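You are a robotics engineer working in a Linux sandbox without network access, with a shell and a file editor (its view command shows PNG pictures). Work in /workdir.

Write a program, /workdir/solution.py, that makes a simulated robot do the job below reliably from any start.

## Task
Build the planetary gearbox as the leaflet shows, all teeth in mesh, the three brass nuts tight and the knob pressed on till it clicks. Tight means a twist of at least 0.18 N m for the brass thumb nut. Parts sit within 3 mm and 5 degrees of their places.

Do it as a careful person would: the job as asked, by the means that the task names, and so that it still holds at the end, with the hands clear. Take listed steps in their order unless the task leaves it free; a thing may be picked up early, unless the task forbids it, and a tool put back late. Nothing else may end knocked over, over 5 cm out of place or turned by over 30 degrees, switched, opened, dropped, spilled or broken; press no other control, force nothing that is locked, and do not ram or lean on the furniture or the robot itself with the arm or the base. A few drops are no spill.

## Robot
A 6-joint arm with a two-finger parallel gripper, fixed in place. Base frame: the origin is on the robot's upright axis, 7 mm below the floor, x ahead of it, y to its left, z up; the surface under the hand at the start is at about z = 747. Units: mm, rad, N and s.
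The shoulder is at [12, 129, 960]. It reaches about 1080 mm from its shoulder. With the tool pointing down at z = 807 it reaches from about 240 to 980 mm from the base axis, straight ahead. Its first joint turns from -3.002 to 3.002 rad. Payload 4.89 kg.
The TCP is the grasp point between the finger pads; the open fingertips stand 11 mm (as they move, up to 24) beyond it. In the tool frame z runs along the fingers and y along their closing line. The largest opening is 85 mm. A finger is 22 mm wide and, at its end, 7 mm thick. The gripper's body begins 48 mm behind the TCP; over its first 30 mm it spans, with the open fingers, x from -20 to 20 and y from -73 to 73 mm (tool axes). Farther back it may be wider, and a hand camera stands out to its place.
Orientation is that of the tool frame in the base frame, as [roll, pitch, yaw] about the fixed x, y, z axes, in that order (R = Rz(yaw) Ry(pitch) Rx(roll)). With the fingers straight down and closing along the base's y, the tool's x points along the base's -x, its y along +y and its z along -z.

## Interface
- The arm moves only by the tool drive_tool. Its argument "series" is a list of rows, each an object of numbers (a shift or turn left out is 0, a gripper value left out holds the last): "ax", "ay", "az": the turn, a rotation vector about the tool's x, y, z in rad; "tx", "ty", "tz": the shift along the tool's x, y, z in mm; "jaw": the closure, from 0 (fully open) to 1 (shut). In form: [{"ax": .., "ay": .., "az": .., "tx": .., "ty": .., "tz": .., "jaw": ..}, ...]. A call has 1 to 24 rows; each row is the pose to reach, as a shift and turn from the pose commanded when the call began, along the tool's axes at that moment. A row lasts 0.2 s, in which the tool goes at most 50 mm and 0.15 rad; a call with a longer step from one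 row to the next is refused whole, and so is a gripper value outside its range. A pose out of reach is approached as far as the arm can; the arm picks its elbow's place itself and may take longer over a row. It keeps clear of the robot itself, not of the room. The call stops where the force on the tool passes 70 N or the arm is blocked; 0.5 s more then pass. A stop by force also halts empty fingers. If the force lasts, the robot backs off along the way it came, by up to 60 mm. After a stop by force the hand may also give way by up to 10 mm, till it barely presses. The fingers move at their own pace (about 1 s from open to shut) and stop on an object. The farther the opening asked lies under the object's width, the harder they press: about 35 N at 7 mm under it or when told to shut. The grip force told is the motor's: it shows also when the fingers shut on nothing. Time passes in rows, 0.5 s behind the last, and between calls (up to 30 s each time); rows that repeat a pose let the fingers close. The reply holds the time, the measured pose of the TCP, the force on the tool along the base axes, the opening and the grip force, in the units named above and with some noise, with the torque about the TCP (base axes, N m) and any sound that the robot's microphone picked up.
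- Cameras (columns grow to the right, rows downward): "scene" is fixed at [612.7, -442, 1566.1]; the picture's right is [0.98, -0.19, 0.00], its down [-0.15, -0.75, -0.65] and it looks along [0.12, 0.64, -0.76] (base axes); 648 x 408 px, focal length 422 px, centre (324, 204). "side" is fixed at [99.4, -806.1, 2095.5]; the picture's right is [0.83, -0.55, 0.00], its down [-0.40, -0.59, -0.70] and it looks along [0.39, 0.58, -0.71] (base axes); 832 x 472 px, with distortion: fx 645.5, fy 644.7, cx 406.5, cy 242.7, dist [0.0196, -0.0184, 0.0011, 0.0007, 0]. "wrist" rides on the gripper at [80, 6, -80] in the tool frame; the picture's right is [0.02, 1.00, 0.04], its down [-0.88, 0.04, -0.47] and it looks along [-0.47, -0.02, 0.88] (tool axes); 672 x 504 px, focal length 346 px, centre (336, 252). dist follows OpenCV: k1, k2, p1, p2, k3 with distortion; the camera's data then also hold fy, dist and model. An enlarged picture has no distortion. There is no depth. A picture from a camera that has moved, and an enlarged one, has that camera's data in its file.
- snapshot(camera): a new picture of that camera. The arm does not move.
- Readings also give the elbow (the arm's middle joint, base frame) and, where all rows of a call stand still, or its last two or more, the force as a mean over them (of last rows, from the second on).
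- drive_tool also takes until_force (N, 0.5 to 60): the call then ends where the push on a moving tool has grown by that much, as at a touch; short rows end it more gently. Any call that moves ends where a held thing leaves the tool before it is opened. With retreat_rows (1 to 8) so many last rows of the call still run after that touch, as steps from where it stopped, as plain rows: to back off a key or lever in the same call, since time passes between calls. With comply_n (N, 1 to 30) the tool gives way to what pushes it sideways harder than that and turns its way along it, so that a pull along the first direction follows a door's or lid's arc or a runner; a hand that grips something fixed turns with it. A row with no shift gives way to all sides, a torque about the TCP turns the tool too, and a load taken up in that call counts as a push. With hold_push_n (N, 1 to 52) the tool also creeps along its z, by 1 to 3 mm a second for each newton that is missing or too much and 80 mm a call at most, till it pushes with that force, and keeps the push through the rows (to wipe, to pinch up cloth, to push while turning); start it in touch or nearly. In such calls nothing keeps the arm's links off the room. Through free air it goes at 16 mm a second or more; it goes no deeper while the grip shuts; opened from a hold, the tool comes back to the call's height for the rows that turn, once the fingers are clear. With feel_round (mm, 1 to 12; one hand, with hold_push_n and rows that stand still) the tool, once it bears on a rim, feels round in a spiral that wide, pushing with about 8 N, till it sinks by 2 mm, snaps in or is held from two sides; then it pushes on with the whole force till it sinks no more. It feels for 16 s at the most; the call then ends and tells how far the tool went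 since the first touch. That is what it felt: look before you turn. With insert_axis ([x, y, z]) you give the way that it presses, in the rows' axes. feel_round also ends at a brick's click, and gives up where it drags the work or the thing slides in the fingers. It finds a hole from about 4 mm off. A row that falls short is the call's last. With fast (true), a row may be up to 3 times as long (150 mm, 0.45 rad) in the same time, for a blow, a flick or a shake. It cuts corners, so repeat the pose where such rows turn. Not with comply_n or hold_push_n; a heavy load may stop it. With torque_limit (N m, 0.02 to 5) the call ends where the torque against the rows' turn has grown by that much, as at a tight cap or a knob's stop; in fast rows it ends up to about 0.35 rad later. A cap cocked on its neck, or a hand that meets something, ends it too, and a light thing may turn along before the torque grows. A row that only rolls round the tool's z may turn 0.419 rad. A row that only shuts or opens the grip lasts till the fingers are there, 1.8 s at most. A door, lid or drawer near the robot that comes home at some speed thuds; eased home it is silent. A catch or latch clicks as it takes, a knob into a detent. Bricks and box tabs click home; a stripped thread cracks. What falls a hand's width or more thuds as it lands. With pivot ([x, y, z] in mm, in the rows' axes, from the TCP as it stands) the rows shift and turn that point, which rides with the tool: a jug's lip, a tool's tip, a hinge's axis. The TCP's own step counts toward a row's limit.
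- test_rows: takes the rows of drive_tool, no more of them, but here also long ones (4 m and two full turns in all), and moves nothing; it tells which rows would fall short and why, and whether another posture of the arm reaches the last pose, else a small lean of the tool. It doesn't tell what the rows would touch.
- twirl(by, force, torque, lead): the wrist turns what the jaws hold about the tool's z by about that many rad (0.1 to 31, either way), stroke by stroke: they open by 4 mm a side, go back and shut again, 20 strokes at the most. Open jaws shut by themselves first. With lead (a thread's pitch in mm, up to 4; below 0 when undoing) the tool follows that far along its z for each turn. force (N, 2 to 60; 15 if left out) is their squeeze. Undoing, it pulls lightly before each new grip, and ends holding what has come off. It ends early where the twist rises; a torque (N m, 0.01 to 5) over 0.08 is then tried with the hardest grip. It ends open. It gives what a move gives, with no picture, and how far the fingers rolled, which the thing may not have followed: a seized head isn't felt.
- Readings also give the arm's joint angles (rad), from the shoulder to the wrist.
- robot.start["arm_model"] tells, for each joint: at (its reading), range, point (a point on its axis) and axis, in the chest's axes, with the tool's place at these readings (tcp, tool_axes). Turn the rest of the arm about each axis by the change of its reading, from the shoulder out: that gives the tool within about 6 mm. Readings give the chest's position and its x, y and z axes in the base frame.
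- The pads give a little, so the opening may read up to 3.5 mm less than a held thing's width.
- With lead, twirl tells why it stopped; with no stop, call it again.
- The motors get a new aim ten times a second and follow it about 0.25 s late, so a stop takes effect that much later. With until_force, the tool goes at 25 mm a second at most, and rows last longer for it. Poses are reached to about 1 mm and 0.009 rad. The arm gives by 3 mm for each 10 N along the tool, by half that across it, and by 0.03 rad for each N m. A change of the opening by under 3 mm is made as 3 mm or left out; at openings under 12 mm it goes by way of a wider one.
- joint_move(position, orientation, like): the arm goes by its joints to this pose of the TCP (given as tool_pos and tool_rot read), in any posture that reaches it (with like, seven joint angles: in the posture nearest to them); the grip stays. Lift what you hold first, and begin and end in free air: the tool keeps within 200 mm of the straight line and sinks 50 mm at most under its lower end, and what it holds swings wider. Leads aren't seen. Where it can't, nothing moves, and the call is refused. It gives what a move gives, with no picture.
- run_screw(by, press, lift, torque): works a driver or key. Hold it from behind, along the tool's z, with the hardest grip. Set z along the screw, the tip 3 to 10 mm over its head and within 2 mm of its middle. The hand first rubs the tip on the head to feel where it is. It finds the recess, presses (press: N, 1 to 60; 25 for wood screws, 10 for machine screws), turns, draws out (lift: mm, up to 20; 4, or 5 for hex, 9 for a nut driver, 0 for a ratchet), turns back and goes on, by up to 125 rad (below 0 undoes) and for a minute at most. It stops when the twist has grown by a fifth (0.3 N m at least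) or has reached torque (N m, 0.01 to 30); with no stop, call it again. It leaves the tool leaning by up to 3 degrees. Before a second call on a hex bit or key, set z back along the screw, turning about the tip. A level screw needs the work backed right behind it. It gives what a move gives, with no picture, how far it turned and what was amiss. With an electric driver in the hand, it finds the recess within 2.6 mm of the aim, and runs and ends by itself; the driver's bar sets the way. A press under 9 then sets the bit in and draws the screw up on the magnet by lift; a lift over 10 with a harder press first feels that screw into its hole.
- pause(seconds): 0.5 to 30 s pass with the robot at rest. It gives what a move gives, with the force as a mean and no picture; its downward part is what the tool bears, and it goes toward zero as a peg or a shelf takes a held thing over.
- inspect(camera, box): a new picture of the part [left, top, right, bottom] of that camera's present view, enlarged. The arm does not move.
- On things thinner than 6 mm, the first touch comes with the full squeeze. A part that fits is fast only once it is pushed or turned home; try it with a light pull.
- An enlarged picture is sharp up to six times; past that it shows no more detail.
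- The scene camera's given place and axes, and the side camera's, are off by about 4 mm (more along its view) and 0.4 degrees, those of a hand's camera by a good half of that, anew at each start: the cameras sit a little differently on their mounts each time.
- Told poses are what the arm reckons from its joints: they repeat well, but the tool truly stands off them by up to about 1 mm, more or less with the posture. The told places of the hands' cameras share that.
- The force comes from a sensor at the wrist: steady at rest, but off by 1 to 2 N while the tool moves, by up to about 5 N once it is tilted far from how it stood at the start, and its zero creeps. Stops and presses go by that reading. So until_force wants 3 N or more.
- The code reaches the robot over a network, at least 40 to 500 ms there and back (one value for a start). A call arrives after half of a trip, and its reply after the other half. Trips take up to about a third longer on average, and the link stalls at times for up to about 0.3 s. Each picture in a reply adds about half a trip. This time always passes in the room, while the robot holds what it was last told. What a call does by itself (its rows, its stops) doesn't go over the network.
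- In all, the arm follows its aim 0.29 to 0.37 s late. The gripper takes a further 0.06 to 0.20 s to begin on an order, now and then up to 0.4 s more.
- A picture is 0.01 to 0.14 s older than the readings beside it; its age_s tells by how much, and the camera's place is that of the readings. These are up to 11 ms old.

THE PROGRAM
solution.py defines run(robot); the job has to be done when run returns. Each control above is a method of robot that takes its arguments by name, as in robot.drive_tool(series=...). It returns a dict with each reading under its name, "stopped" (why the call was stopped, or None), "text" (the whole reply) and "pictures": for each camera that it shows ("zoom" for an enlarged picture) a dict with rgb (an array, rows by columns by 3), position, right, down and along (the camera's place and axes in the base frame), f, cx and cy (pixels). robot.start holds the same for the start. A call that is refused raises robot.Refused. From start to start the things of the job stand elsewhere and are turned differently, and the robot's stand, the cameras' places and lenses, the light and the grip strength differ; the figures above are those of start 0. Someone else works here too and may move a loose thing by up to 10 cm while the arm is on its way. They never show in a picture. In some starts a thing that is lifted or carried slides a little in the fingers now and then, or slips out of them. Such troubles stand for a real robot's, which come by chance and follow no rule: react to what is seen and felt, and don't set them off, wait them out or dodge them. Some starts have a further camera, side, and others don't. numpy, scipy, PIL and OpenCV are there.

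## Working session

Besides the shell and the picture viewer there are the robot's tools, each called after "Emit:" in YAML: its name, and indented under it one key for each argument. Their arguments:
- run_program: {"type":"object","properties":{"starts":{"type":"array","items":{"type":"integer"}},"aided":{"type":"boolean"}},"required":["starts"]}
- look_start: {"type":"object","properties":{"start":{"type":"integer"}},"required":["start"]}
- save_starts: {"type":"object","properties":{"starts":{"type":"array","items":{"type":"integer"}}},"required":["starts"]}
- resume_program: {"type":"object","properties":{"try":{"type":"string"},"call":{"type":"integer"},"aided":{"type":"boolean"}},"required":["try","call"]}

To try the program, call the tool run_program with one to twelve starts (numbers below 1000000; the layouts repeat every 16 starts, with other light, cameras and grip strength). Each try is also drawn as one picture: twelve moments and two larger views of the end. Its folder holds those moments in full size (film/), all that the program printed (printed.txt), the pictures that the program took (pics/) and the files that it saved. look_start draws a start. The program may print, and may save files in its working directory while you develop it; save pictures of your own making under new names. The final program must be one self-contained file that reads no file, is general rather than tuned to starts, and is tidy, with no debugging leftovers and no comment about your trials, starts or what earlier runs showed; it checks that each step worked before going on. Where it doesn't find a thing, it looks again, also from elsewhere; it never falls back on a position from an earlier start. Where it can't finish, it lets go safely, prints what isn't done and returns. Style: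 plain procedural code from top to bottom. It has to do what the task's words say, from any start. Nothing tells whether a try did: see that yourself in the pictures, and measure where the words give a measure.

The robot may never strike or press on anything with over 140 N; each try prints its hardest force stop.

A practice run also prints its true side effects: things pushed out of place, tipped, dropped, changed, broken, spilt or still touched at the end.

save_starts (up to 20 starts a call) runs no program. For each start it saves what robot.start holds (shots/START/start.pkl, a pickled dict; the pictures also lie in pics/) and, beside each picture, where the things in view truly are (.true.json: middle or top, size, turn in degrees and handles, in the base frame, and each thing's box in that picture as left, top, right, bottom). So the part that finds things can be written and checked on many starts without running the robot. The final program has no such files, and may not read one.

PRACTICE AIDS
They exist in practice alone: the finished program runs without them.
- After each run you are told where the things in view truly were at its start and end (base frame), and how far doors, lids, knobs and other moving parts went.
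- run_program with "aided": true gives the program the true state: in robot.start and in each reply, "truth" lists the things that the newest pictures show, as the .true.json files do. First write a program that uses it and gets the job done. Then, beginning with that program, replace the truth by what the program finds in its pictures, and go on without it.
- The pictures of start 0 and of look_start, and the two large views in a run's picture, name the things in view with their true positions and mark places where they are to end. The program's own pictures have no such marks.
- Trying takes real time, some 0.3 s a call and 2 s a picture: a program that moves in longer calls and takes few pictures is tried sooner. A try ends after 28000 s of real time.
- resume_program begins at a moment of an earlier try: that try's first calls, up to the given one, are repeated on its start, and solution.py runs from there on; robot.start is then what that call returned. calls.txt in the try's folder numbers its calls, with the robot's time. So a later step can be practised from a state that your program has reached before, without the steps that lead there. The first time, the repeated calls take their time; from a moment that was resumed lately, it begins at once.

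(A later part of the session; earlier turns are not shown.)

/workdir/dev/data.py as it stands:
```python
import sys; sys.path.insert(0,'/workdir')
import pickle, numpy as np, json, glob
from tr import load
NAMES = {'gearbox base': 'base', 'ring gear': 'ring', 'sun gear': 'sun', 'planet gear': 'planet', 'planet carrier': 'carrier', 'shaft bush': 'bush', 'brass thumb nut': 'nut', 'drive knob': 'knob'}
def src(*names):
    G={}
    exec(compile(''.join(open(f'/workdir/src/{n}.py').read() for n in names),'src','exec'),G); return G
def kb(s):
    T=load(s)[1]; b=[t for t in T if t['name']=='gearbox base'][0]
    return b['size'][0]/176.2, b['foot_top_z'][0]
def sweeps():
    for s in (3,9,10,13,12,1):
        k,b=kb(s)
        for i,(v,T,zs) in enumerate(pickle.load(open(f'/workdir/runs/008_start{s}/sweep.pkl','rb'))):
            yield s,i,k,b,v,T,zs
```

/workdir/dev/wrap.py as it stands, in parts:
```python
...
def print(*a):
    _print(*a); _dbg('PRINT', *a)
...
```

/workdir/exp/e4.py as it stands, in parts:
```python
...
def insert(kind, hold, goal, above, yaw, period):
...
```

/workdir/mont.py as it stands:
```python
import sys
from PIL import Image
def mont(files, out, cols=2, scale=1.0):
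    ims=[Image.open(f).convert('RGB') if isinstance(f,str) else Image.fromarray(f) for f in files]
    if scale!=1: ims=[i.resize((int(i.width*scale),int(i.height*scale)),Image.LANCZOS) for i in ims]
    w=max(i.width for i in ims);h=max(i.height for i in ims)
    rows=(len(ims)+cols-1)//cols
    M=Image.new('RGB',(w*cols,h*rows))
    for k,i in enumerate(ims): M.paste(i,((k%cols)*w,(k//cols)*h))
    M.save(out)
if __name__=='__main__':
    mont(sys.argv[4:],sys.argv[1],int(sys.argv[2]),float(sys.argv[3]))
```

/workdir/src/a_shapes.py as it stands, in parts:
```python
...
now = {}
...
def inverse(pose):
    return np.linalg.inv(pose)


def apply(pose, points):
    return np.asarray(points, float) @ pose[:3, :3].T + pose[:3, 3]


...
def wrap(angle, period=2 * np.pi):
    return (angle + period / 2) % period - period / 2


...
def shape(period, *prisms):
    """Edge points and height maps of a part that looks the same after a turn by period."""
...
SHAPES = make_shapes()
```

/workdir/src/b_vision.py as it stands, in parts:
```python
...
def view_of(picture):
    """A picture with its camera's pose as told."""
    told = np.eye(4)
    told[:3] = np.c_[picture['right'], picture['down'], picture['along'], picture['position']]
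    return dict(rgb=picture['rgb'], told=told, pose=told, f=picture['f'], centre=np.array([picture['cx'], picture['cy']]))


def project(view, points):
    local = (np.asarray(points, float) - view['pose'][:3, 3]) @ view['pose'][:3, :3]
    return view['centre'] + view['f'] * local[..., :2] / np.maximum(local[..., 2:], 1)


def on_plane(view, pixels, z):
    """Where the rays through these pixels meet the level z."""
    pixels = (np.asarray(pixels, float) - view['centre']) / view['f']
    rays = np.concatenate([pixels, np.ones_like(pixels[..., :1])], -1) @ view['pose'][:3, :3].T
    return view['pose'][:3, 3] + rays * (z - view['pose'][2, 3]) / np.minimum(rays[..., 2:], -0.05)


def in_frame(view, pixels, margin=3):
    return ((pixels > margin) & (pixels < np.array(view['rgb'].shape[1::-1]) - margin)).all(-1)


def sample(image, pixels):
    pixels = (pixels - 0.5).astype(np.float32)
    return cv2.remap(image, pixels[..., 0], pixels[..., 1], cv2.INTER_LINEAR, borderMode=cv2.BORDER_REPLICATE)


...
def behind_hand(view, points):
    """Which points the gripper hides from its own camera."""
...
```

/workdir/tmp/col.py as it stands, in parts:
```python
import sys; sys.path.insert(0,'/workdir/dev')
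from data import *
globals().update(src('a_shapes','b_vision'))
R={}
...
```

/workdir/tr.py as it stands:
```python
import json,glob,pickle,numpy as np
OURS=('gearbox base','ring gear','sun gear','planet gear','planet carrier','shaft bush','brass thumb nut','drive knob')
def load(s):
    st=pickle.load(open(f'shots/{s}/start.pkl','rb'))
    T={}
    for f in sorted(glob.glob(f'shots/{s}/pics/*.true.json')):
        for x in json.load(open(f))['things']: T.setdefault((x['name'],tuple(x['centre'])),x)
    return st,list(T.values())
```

View /workdir/tmp/m.png

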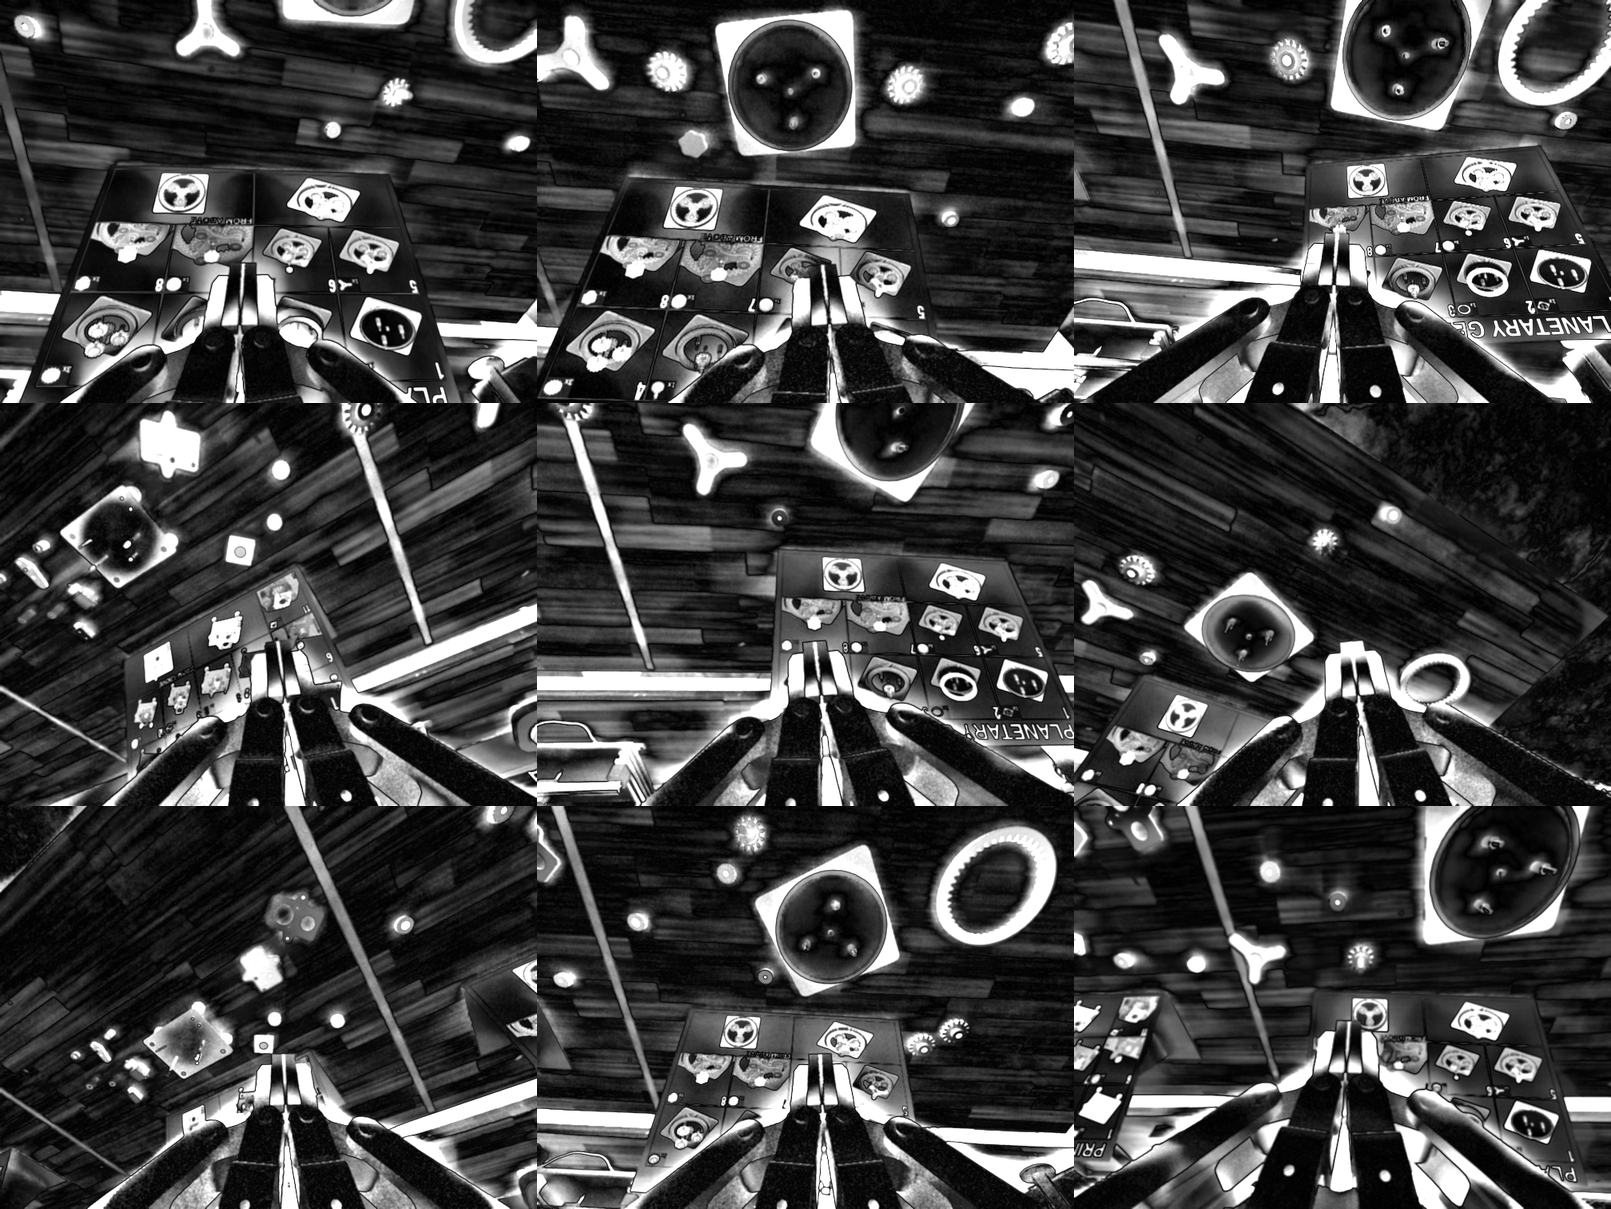

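```bash
cd /workdir && cat > tmp/det.py <<'EOF'
import sys,time; sys.path.insert(0,'/workdir/dev')
from data import *
from mont import mont
globals().update(src('a_shapes','b_vision'))
HUES = dict(ring=(228, 25), sun=(47, 14), planet=(24, 13), carrier=(145, 22), nut=(40, 19), bush=(2, 13), knob=(279, 24))
def coloured(kind, rgb):
    hue, depth, light = cv2.split(cv2.cvtColor(rgb.astype(np.float32), cv2.COLOR_RGB2HSV))
    if kind == 'base':
        return (depth < 0.25) & (light > 90)
    return (np.abs(wrap(hue - HUES[kind][0], 360)) < HUES[kind][1]) & (depth > 0.3) & (light > 30)
def disc_mean(image, radius):
    disc = cv2.getStructuringElement(cv2.MORPH_ELLIPSE, (2 * int(round(radius)) + 1,) * 2).astype(np.float32)
    return cv2.filter2D(image.astype(np.float32), -1, disc / disc.sum())
def plan_of(view, step=1.5):
    x, y = np.meshgrid(*[np.arange(-480, 480, step)] * 2)
    points = on_plane(view, view['centre'] * [1, 0.7], now['bench'] + 15) + np.dstack([x, y, 0 * x])
    pixels = project(view, points)
    rgb = sample(view['rgb'], pixels)
    coarse = points[::8, ::8]
    hidden = behind_hand(view, coarse.reshape(-1, 3)).reshape(coarse.shape[:2])
    shown = in_frame(view, pixels) & ~np.kron(hidden, np.ones((8, 8), bool))
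    ground = cv2.resize(cv2.medianBlur(np.ascontiguousarray(rgb[::4, ::4]), 19), rgb.shape[:2])
    tones = np.log(cv2.GaussianBlur(rgb.astype(np.float32), (0, 0), 0.7) + 25)
    odd = np.minimum(np.linalg.norm(tones - np.log(ground + np.float32(25)), axis=2) / 0.7, 1)
    dx, dy = cv2.Sobel(tones, -1, 1, 0) / 8, cv2.Sobel(tones, -1, 0, 1) / 8
    grain = np.dstack([m.sum(2) for m in (dx * dx + dy * dy, dx * dx - dy * dy, 2 * dx * dy)])
    return dict(points=points, rgb=rgb, shown=shown, odd=odd, grain=grain / (grain[..., :1] + 0.01), step=step)
def spots(kind, plan):
    radius = SHAPES[kind]['radius'] * now['scale'] / plan['step']
    colour = coloured(kind, plan['rgb']) & plan['shown']
    def ring_mean(image, a, b):
        return (b * b * disc_mean(image, b * radius) - a * a * disc_mean(image, a * radius)) / (b * b - a * a)
    if kind == 'ring':
        score = ring_mean(colour, 0.78, 1.02) - disc_mean(colour, 0.65 * radius)
    elif kind == 'base':
        score = disc_mean(colour, 0.65 * radius) - ring_mean(colour, 0.72, 0.95)
    elif kind == 'carrier':
        score = 1.5 * disc_mean(colour, radius) + 0.5 * disc_mean(colour, 0.4 * radius)
    else:
        grain = disc_mean(plan['grain'], 1.15 * radius)
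        corners = grain[..., 0] - np.hypot(grain[..., 1], grain[..., 2])
        score = disc_mean(colour, 0.85 * radius) ** 2 * (corners + 0.5 * (disc_mean(plan['odd'], radius) - ring_mean(plan['odd'], 1.2, 1.8)))
    peaks = (score == cv2.dilate(score, np.ones((int(radius) | 1,) * 2))) & (score > 0.15)
    return sorted(zip(score[peaks], plan['points'][peaks] - [0, 0, 15]), key=lambda s: -s[0])
if __name__=='__main__':
  for s,i,k,b,v,T,zs in sweeps():
    now.update(scale=k,bench=b); t0=time.time(); pl=plan_of(v); out=[]
    TT=load(s)[1]
    for kind in SHAPES:
        c=spots(kind,pl); tr=[np.array(t['centre']) for t in TT if NAMES.get(t['name'])==kind]
        txt=[];hit=set()
        for sc,p in c[:7]:
            d=[np.linalg.norm((p-q)[:2]) for q in tr]; j=int(np.argmin(d))
            if d[j]<(14 if kind not in('ring','base') else 30): txt.append(f'*{sc:.2f}({d[j]:.0f})'); hit.add(j)
            elif sc>.25:
                o=min(T,key=lambda t:np.linalg.norm((p-t['centre'])[:2])); txt.append(f'{sc:.2f}'+(NAMES.get(o['name'],'X')[0] if np.linalg.norm((p-o['centre'])[:2])<25 else ''))
        for j,q in enumerate(tr):
            if j not in hit and in_frame(v,project(v,q),15) and not behind_hand(v,q[None])[0]: txt.append('MISS')
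        if txt: out.append(kind[:2]+':'+','.join(txt).replace('0.','.'))
    print(s,i,f'{time.time()-t0:.1f}s',' '.join(out))
EOF
python3 tmp/det.py
```

```text
3 0 0.6s ba:*.86(8),.70 su:.49n,.37,.35n,.31,.28 pl:*.85(1) ca:.84c,MISS nu:*.87(12),*.86(5),.63p,.60p,.59p,.46,.41X bu:*1.07(3) kn:*.61(3)
3 1 0.6s ba:.65,.38,.30,.29 su:.84,.56n,.35,.27,.25 nu:*.78(2),.71,.66,.66,.54,.51X,.49X bu:1.05X,.88X,.39,.27,.26
3 2 0.6s ba:.54,.51,.46,.43,.41,.38,.31 ri:*.34(6) su:*1.00(5),.51n,.49n,.49n pl:.26 ca:*.73(10),.30,.30,.29 nu:.83s,*.83(1),*.82(11),*.82(1),.80n,.80s,*.77(2) bu:.79,.47 kn:.26
3 3 0.6s ba:.59,.33,.28 ri:*.77(3) su:*.94(9),.56n,.42,.33,.28 pl:*.91(3),*.91(6) nu:*.84(3),.83s,.74p,.68p,.64p,.62p,.61s
3 4 0.6s ba:*.99(2),*.99(1),*.99(2),*.99(3),*.99(3),*.99(4),.64 ri:*.50(3) su:.59s,.52,.44n,.34,.27 pl:.52p ca:.85c,.85c,MISS nu:*.86(3),.75s,.75p,.50,.39,.28,.27 bu:*1.09(3) kn:*.66(2)
9 0 0.6s ba:*.99(8),.36,.26 ri:*.22(11) su:*.98(5) pl:*1.08(9),.31n,.26 nu:.83s,.82p,.80p,*.80(2),.74p,.74p,.52
9 1 0.6s ba:.64 pl:*1.05(11),.40,.38,.33X,.32,.27,.25 ca:*.83(11) nu:.84p,.77p,*.72(5),.68,.42,.40,.37 bu:.98X,.93X kn:*.61(9)
9 2 0.6s ba:*1.01(4),*1.01(5),*1.01(7),*1.01(4),*1.01(6),*1.01(7),.58 pl:*1.02(11),*.98(6),.72,.33b,.29n,.26 ca:*.86(8),*.86(7),*.86(9),.34 nu:.85p,*.83(13),.80p,.79p,*.77(5),.75p,.74p bu:*1.01(7),.75,.73,.69 kn:*.68(5)
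9 3 0.6s ba:.54,.52,.42 pl:*1.02(8),.98p,.38,.36,.28n,.26,.25,MISS nu:*.89(7),.85p,.76p,.76p,.75p,.48,.29 bu:*1.05(8)
9 4 0.6s ba:*1.00(2),.40,.39,.38,.36 ri:*.75(3) su:.96s,MISS pl:*1.05(11),.40,.30 nu:.82s,.80,.80p,.78p,.77p,.74s,.64p
10 0 0.6s ba:*.85(10),.39 su:.43,.40,.32,.29,.26,.25 pl:*.97(11),*.96(13),*.89(6) ca:.45 nu:.59,.48,.45,.44,.40,.39X,.38 bu:*1.03(4)
10 1 0.6s su:.65,.28,.28,.26,.26,.26,.25 ca:*.82(7) nu:.67,.65,.58,.56,.50,.35,.35 bu:1.00X,.99X,.69,.52
10 2 0.6s ba:*.93(9),.35,.34,.33,.33,.29 ri:*.54(7) su:.39,.33,.30n,.27,.26,.25 pl:*.88(3) ca:*.82(14) nu:*.76(10),.67,.50,.48,.43p,.42p,.39 bu:.77,.61
10 3 0.6s ba:.56,.46,.34,.27,*.25(14),*.25(15),*.25(15) ri:*.85(2) su:.32,.31,.30n,.29,.27n nu:*.85(1),*.77(1),.50,.33,.30,.29,.28 kn:*.70(2)
10 4 0.6s ba:*.99(6),.49,.39 ri:*.19(4) su:*.99(2),.30,.28,.27 pl:*.95(11),*.88(5),.39 nu:*.80(7),.78s,.76s,.43,.40,.36,.35 bu:*1.04(1) kn:*.68(5)
13 0 0.6s ba:.62,.50 su:.64n,.46,.41,.40,.39,.34,.31 pl:*.99(8),*.58(11) ca:.83c,.83c,MISS nu:*.84(1),.80p,.80p,.80p,.73p,.72p,.69 kn:*.74(2)
13 1 0.6s ba:.58,.50,.39 su:.65,.42,.37,.37,.32,.31,.31 pl:*.32(8) ca:.28,.28,.28,.28,.28,.28,.28 nu:.72p,.68,.66,.51,.51,.41,.36 bu:.98X,.87X,.69,.48,.27
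13 2 0.6s ba:*.62(28),.37,.36,.35,.34,.32,.32 su:.65n,.52n,.46,.45n,.40,.38,.30 ca:*.79(12),*.79(13),*.79(11) nu:.93n,*.84(1),*.79(12),.66p,.58,.57,*.49(7) bu:.75,.65
13 3 0.6s ba:.49,.47,.37,.34,.34,.31 ri:*.82(3) su:.59n,.56n,.31,.27 pl:*.88(12) ca:.29,.29,.29,.29,.29,.29 nu:.82p,*.80(4),*.78(3),.55,.49,.49,.45
13 4 0.6s ba:*.75(5),.62,.57 ri:*.22(7) su:*.89(5),.63n,.35b,.33,.28 pl:*.94(10) ca:.89c,.89c,MISS nu:*.87(7),.85s,.81p,.81p,.74p,.46b,.39b bu:*.75(2)
12 0 0.6s ba:*.90(10),.53,.41 su:*1.01(11) pl:.43n,.30,.28n ca:*.72(12) nu:.90s,.90n,.88s,*.84(10),*.70(6),.52,.27,MISS
12 1 0.6s ba:.61 su:.45 pl:.42,.31,.29,.27,.27,.26,.26 nu:*.64(13),.63,.58,.47,.45,.38,.33X bu:.97X,*.97(5),.95X,.78,.53
12 2 0.6s ba:*1.00(1),.49,.46,.42,.34 ri:*.85(6) su:*.95(3) pl:.91p,.86p,.31n,.31n,.28,.26,.25,MISS,MISS nu:.83s,*.80(3),.78,.75p,*.74(4),.38,.38 bu:*.95(8),.82,.78,.63
12 3 0.6s ba:.66,.54,.52,.38,.31,.31,.31 ri:*.85(4) pl:.93p,*.86(5),.84p,MISS,MISS nu:.75p,.74,.73p,.71p,.70p,.70p,.70p kn:*.71(2)
12 4 0.6s ba:*.96(5),.49,.45,.42,.33 ri:*.28(8) su:*.95(11) pl:.51n,.39,.34n,.29n ca:*.79(7) nu:.87s,*.82(9),*.82(4),*.79(13),.37
1 0 0.6s su:.94s,MISS pl:*.95(10),.47n,.46n nu:.85,.83n,*.81(12),*.81(1),.75s,.73p,.71p
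1 1 0.6s ba:.39 pl:.29,.27,.27,.27,.26,.25 ca:.64c nu:.64,.46,.43X,.33,.31,.25 bu:.96,.92,.65,.45
1 2 0.6s ba:*.93(7),.55,.50,.46 su:*.84(5) pl:.40n,.27,.26 ca:*.80(7),*.80(7),*.80(6) nu:.82s,*.77(2),*.67(4),.65s,.44,.40,.39 bu:.87,.82
1 3 0.6s ba:*.85(10),.37 ri:*.78(3) pl:.67p,*.52(12),.31n,MISS nu:.65p,*.63(4),.63p,.63p,.62p,.59p,.41 bu:*1.06(4)
1 4 0.6s ba:.64,*.45(27) su:.84s,MISS pl:*.98(13),*.80(13),.51n,.44n,.26 ca:*.87(11) nu:.84n,.82,.81n,*.81(0),.80p,.74p,.71p,MISS,MISS kn:*.73(3)
```

```bash
cd /workdir && python3 -c "
from tr import *
st,T=load(0)
for k,v in st['arm_model'].items(): print(k,v)
"; ls runs/007_start14/film; grep -n "left the tool" -B8 -A2 runs/007_start14/trace.txt | sed -f dev/short.sed | cut -c1-220; python3 - <<'EOF'
import sys; sys.path.insert(0,'/workdir/dev')
from data import *
globals().update(src('a_shapes','b_vision'))
from mont import mont
ims=[]
for s in range(32):
    st,T=load(s)
    for c in ('scene','side'):
        if c not in st['pictures']: continue
        v=view_of(st['pictures'][c]); p=np.array(st['tool_pos'])+[0,0,130]; uv=project(v,p)
        d=apply(inverse(v['pose']),p)[2]; h=int(230*v['f']/d)
        if in_frame(v,uv,h):
            u,w=uv.astype(int); ims.append(cv2.resize(v['rgb'][w-h:w+h,u-h:u+h],(400,400),interpolation=cv2.INTER_CUBIC))
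print(len(ims)); mont(ims[:8],'tmp/m.png',4)
EOF
```

```text
at [0.3536, 0.17715, 0.0, 1.66906, 1.84778, 1.57132, 0.35238]
range [[-2.96706, 2.96706], [-1.65806, 1.95477], [0.0, 0.0], [0.03491, 2.86234], [-1.15192, 4.76475], [-2.96706, 2.96706], [-3.05433, 3.05433]]
point [[60.0, 0.0, 0.0], [12.2, 129.5, 0.0], [12.2, 129.5, 0.0], [127.9, 32.5, 418.3], [481.8, 163.1, 311.7], [437.8, 282.3, 311.7], [531.8, 316.9, 211.9]]
axis [[0.0, 0.0, 1.0], [-0.3462, 0.9381, 0.0], [0.0, 0.0, 0.0], [-0.3462, 0.9381, 0.0], [0.3462, -0.9381, 0.0], [-0.9381, -0.3462, -0.0015], [0.0016, 0.0, -1.0]]
slides [False, False, False, False, False, False, False]
tcp [532.0, 316.9, 69.9]
tool_axes [[-1.0, -0.0012, -0.0016], [-0.0012, 1.0, 0.0], [0.0016, 0.0, -1.0]]
00_0s.png
01_27s.png
02_49s.png
03_71s.png
04_95s.png
05_122s.png
06_143s.png
07_180s.png
08_228s.png
09_405s.png
10_608s.png
11_801s.png
26-#23 t36.3 drive settle<pick<run [521.2,272.9,781.8] F[0.1,-0.2,-0.1] M[0.03,0.0,-0.02] op28.8 g0.0  
27-#24 t37.6 drive settle<pick<run [521.2,272.8,781.9] F[0.2,0.3,0.6] M[-0.04,-0.01,-0.02] op28.8 g0.1  
28-#25 t38.9 drive settle<pick<run [521.6,273.1,781.9] F[0.5,0.0,-0.1] M[0.02,0.04,-0.03] op28.8 g0.0  
29-#26 t40.2 drive go<pick<run [521.7,273.2,768.0] F[-0.6,0.3,0.0] M[-0.05,-0.11,-0.03] op28.8 g0.1  
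30-#27 t42.1 drive set_fingers<pick<run [521.7,273.2,768.1] F[0.0,0.3,0.5] M[-0.05,-0.09,0.01] op16.0 g90.9  
31-#28 t43.8 drive go<pick<run [521.6,273.5,798.2] F[-0.1,0.0,-0.6] M[0.05,-0.02,-0.03] op16.0 g90.7  
32-  fit[25] ring in_hand<pick [29] [578.64,235.1,767.66] yaw -3.79 tilt [0.01,0.08] moved [0.27,-0.35,0.33] m=0.95
33-   in hand ring [  0.113 -68.866  30.297] change [ 0.138 -0.414 -0.334] [ 0.043 -0.012  0.104]
34:#30 t45.7 drive go<travel<insert [572.7,221.7,846.0] F[0.6,-0.6,-0.1] M[0.08,0.08,-0.03] op0.0 g61.5  stopped in row 5: the held thing left the tool; the commanded pose is now the measured one
35-  fit[27] ring in_hand<insert [31] [612.48,165.83,815.91] yaw -24.47 tilt [0.35,0.46] moved [-0.17,0.1,0.45] m=0.15
36-   in hand ring [  0.191 -68.69   29.844] change [ 0.078  0.176 -0.453] [0.145 0.306 0.226]
11
```

View /workdir/tmp/m.png

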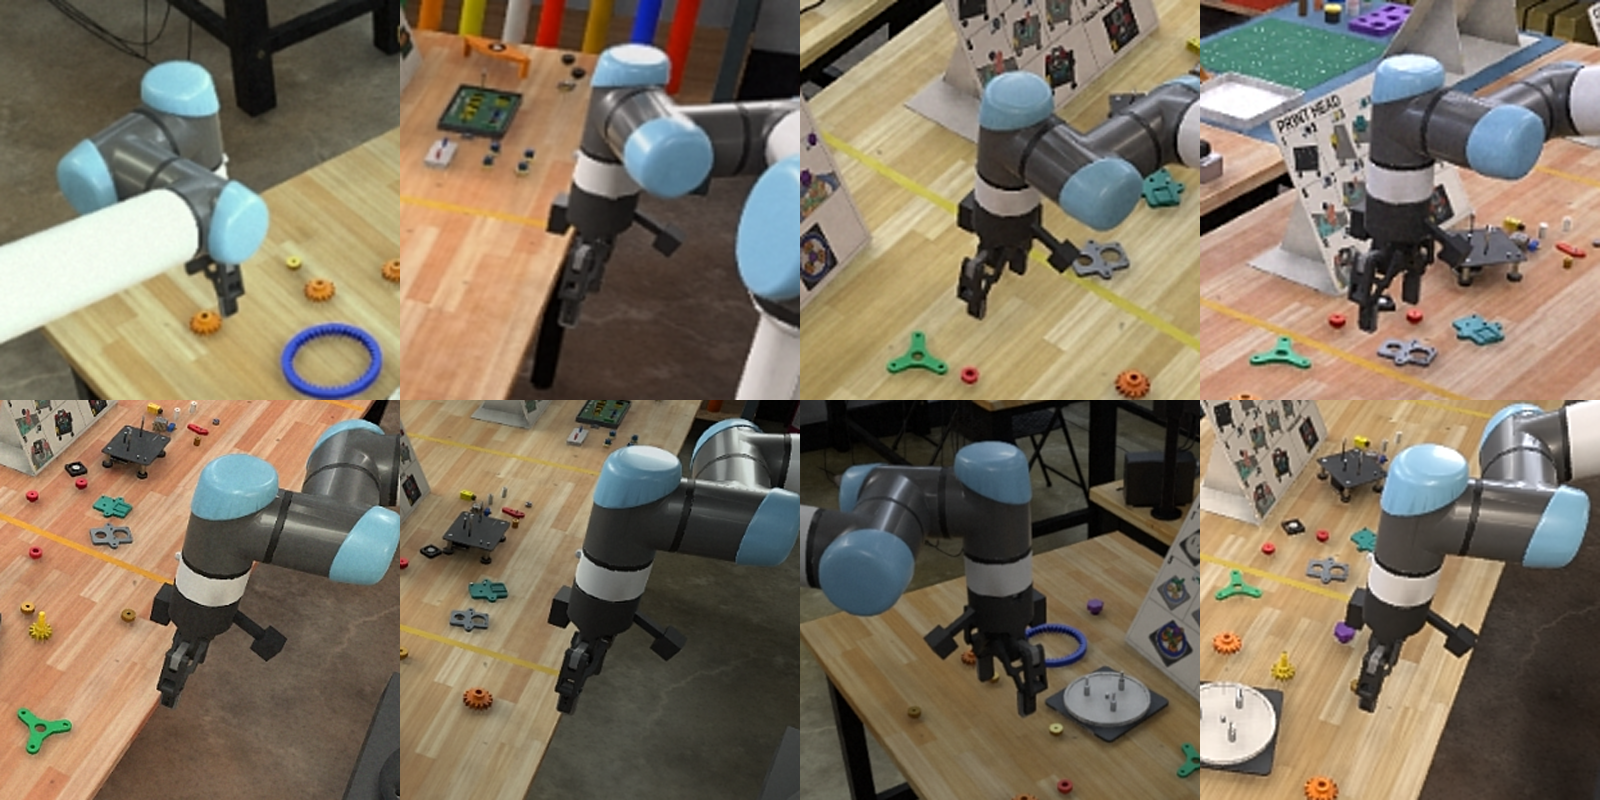

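```bash
cd /workdir; grep -l "hold_push\|comply" runs/*/trace.txt runs/*/printed.txt runs/*/calls.txt; grep -n "twirl" runs/007_start14/trace.txt | sed -f dev/short.sed | cut -c1-330 | head -4; sed -n '/SNAP 223/,$p' runs/007_start14/trace.txt | grep -v "settle<\|travel<" | sed -f dev/short.sed | cut -c1-190; grep calib runs/007_start14/trace.txt | tail -1
```

```text
211:#160 t264.4 twirl run<<module><_run_code [718.9,38.8,821.9] F[0.2,-1.0,0.0] M[0.14,0.0,0.0] op37.1 g0.1 {'by': 6,'force': 15,'torque': 0.26,'lead': 1.0}  | fingers rolled: 6.004 | strokes: 4
213:#162 t334.1 twirl run<<module><_run_code [720.6,38.4,818.4] F[0.5,-1.3,-0.2] M[0.19,0.03,0.0] op37.8 g0.0 {'by': 31,'force': 15,'torque': 0.26,'lead': 1.0}  | fingers rolled: 18.85 | strokes: 7
215:#164 t383.4 twirl run<<module><_run_code [719.3,39.2,818.3] F[0.8,-1.6,-0.4] M[0.22,0.07,-0.01] op37.1 g0.1 {'by': 31,'force': 15,'torque': 0.26,'lead': 1.0}  | fingers rolled: 7.121 | strokes: 5 | stopped: the twist at the wrist rose to the torque asked for
247:#189 t443.7 twirl run<<module><_run_code [651.5,57.6,821.1] F[0.7,-1.3,-0.3] M[0.21,0.07,-0.01] op35.8 g0.1 {'by': 6,'force': 15,'torque': 0.26,'lead': 1.0}  | fingers rolled: 6.004 | strokes: 4
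SNAP 223 nut2
  fit[117] bush locate<pick [225] [749.59,-194.55,738.15] yaw 1.11 tilt [0.0,0.01] moved [-0.46,0.1,0.83] m=0.92
#226 t745.0 drive go<pick<run [753.7,-195.4,782.3] F[0.2,-1.0,-0.1] M[0.17,0.04,0.0] op38.1 g0.0  
#230 t750.2 drive go<pick<run [753.4,-195.5,769.5] F[0.7,-1.2,1.1] M[0.17,0.08,0.0] op38.1 g0.5  
#231 t752.1 drive set_fingers<pick<run [753.5,-195.5,769.7] F[0.9,-1.1,0.9] M[0.17,0.1,0.01] op25.9 g90.8  
#232 t753.8 drive go<pick<run [753.4,-195.6,798.7] F[0.6,-1.5,0.1] M[0.24,0.07,-0.03] op25.9 g90.6  
  fit[119] bush in_hand<pick [233] [749.57,-194.18,767.53] yaw -0.29 tilt [0.07,0.06] moved [0.09,0.48,0.38] m=0.90
   in hand bush [ 4.07   0.362 31.166] change [ 0.049  0.48  -0.385] [0.061 0.054 1.402]
  fit[121] bush in_hand<insert [235] [679.8,27.5,810.58] yaw 30.56 tilt [0.32,0.18] moved [-0.5,-0.56,-0.16] m=0.97
   in hand bush [ 4.691 -0.06  31.327] change [ 0.62  -0.422  0.161] [ 0.135  0.195 -0.815]
#236 t757.9 drive go<insert<run [685.8,29.2,841.9] F[0.1,-1.0,0.0] M[0.16,-0.01,0.01] op25.9 g90.8  
   before [-0.21,-0.02,28.96] yaw 0.08 tilt [0.39,0.05]
#239 t762.7 drive go<insert<run [684.9,29.2,826.9] F[0.4,-1.8,0.1] M[0.27,0.03,0.01] op25.9 g90.4 {'until_force': 6} stopped in row 8 TOUCH
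   after [-0.49,-0.1,14.16] yaw 0.08 tilt [0.39,0.05]
  fit[123] bush in_hand<insert [240] [680.99,28.29,796.15] yaw 29.86 tilt [0.2,0.09] moved [0.69,0.27,0.57] m=0.92
   in hand bush [ 3.953  0.045 30.759] change [-0.738  0.105 -0.568] [-0.111 -0.143  0.182]
#241 t765.6 drive go<insert<run [684.4,29.1,816.6] F[0.5,-1.8,-0.3] M[0.27,0.07,0.02] op25.9 g90.4 {'until_force': 15} stopped in row 11 TOUCH
   after2 [0.16,-0.02,4.38] yaw -0.10 tilt [-0.51,-0.05]
#242 t766.9 drive set_fingers<leave<run [684.4,29.0,816.7] F[0.5,-1.7,0.2] M[0.26,0.05,0.0] op30.1 g0.0  
#243 t768.6 drive go<leave<run [684.2,29.0,860.8] F[0.9,-0.9,-0.1] M[0.13,0.09,-0.02] op30.1 g0.5  
#244 t770.5 drive set_fingers<leave<run [684.2,29.0,861.2] F[0.3,-0.7,-0.5] M[0.12,-0.01,-0.03] op85.1 g0.1  
  fit[125] bush locate<leave [245] [680.77,28.14,781.14] yaw 30.33 tilt [0.01,0.1] moved [0.1,0.15,-0.28] m=0.93
   placed bush [-0.01,-0.23,-0.28] yaw 0.37 tilt [0.06,0.08]
SNAP 245 bush
  fit[127] knob locate<pick [247] [464.0,-258.16,737.58] yaw 0.40 tilt [0.0,0.03] moved [-0.0,0.14,0.25] m=0.94
#248 t775.9 drive go<pick<run [464.3,-257.8,794.6] F[0.1,-1.0,-0.1] M[0.17,-0.01,-0.01] op48.3 g0.2  
#251 t779.8 drive go<pick<run [464.2,-258.2,775.1] F[0.3,-1.2,0.8] M[0.18,0.01,0.0] op48.3 g0.0  
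#252 t781.7 drive set_fingers<pick<run [464.2,-258.2,775.3] F[0.3,-1.1,1.0] M[0.18,0.02,-0.01] op38.4 g90.6  
#253 t783.4 drive go<pick<run [464.3,-258.0,806.0] F[0.3,-0.8,0.1] M[0.14,0.02,-0.01] op38.4 g91.4  
  fit[129] knob in_hand<pick [254] [464.49,-257.87,768.11] yaw 0.36 tilt [-0.14,-0.34] moved [0.39,0.09,-0.17] m=0.80
   in hand knob [-0.062  0.519 37.89 ] change [-0.119  0.388  0.166] [-0.308  0.244  0.035]
  fit[131] knob in_hand<insert [256] [680.64,28.54,810.53] yaw 51.25 tilt [-0.04,0.15] moved [-0.12,-0.15,0.12] m=0.82
   in hand knob [ 0.034  0.349 37.771] change [ 0.096 -0.17  -0.119] [ 0.094 -0.168 -0.008]
#257 t787.9 drive go<insert<run [680.6,28.6,848.3] F[0.3,-0.9,0.1] M[0.14,0.01,0.0] op38.4 g90.6  
   before [-0.0,0.16,14.36] yaw 0.12 tilt [0.1,0.13]
#258 t789.8 drive go<insert<run [680.7,28.6,835.2] F[-0.1,-0.4,1.5] M[0.1,0.0,-0.01] op38.4 g90.4 {'until_force': 6} stopped in row 6 TOUCH
   after [0.06,0.09,1.26] yaw 0.23 tilt [0.1,0.13]
  fit[133] knob in_hand<insert [259] [680.87,28.46,797.97] yaw 51.31 tilt [0.02,0.03] moved [0.22,0.02,0.54] m=0.79
   in hand knob [-0.185  0.394 37.229] change [-0.218  0.045 -0.542] [-0.117  0.072 -0.06 ]
#260 t791.6 drive go<insert<run [680.8,28.6,835.2] F[0.6,-0.9,1.5] M[0.17,0.09,0.0] op38.4 g90.7 {'until_force': 15} stopped in row 5 TOUCH
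   after2 [0.26,-0.12,1.8] yaw -0.17 tilt [0.06,-0.05]
#261 t794.9 drive go<run<run [681.0,28.6,834.1] F[-2.3,0.0,4.5] M[0.23,0.18,0.0] op38.4 g91.0 {'until_force': 50} heard: snap | stopped in row 14 TOUCH
   after3 [0.34,-0.13,0.7] yaw -0.17 tilt [0.13,-0.27]
#262 t797.0 drive set_fingers<leave<run [680.9,28.6,834.2] F[0.5,-1.3,0.9] M[0.2,0.05,0.01] op40.0 g0.0  
#263 t798.8 drive go<leave<run [681.4,28.1,878.2] F[0.4,-0.8,-0.1] M[0.13,0.03,-0.02] op40.0 g0.0  
#264 t800.7 drive set_fingers<leave<run [681.4,28.1,878.1] F[0.8,-0.9,0.2] M[0.16,0.07,-0.01] op85.1 g0.1  
  fit[135] knob locate<leave [265] [680.14,28.3,796.54] yaw 50.73 tilt [0.12,0.08] moved [-0.18,-0.04,0.37] m=0.90
   placed knob [-0.36,0.39,0.37] yaw -0.29 tilt [0.14,-0.05]
SNAP 265 knob
cpu 14.592348616
calib [-0.517 -3.661 -0.182  0.004 -0.004 -0.001  0.42  -0.543 -8.434 -0.002 -0.001 -0.001  0.034] 0.915807933990772 1.0097349095246109 [578.67, 235.09, 737.32] yaw -3.70 tilt [-0.08, 0.11]
```

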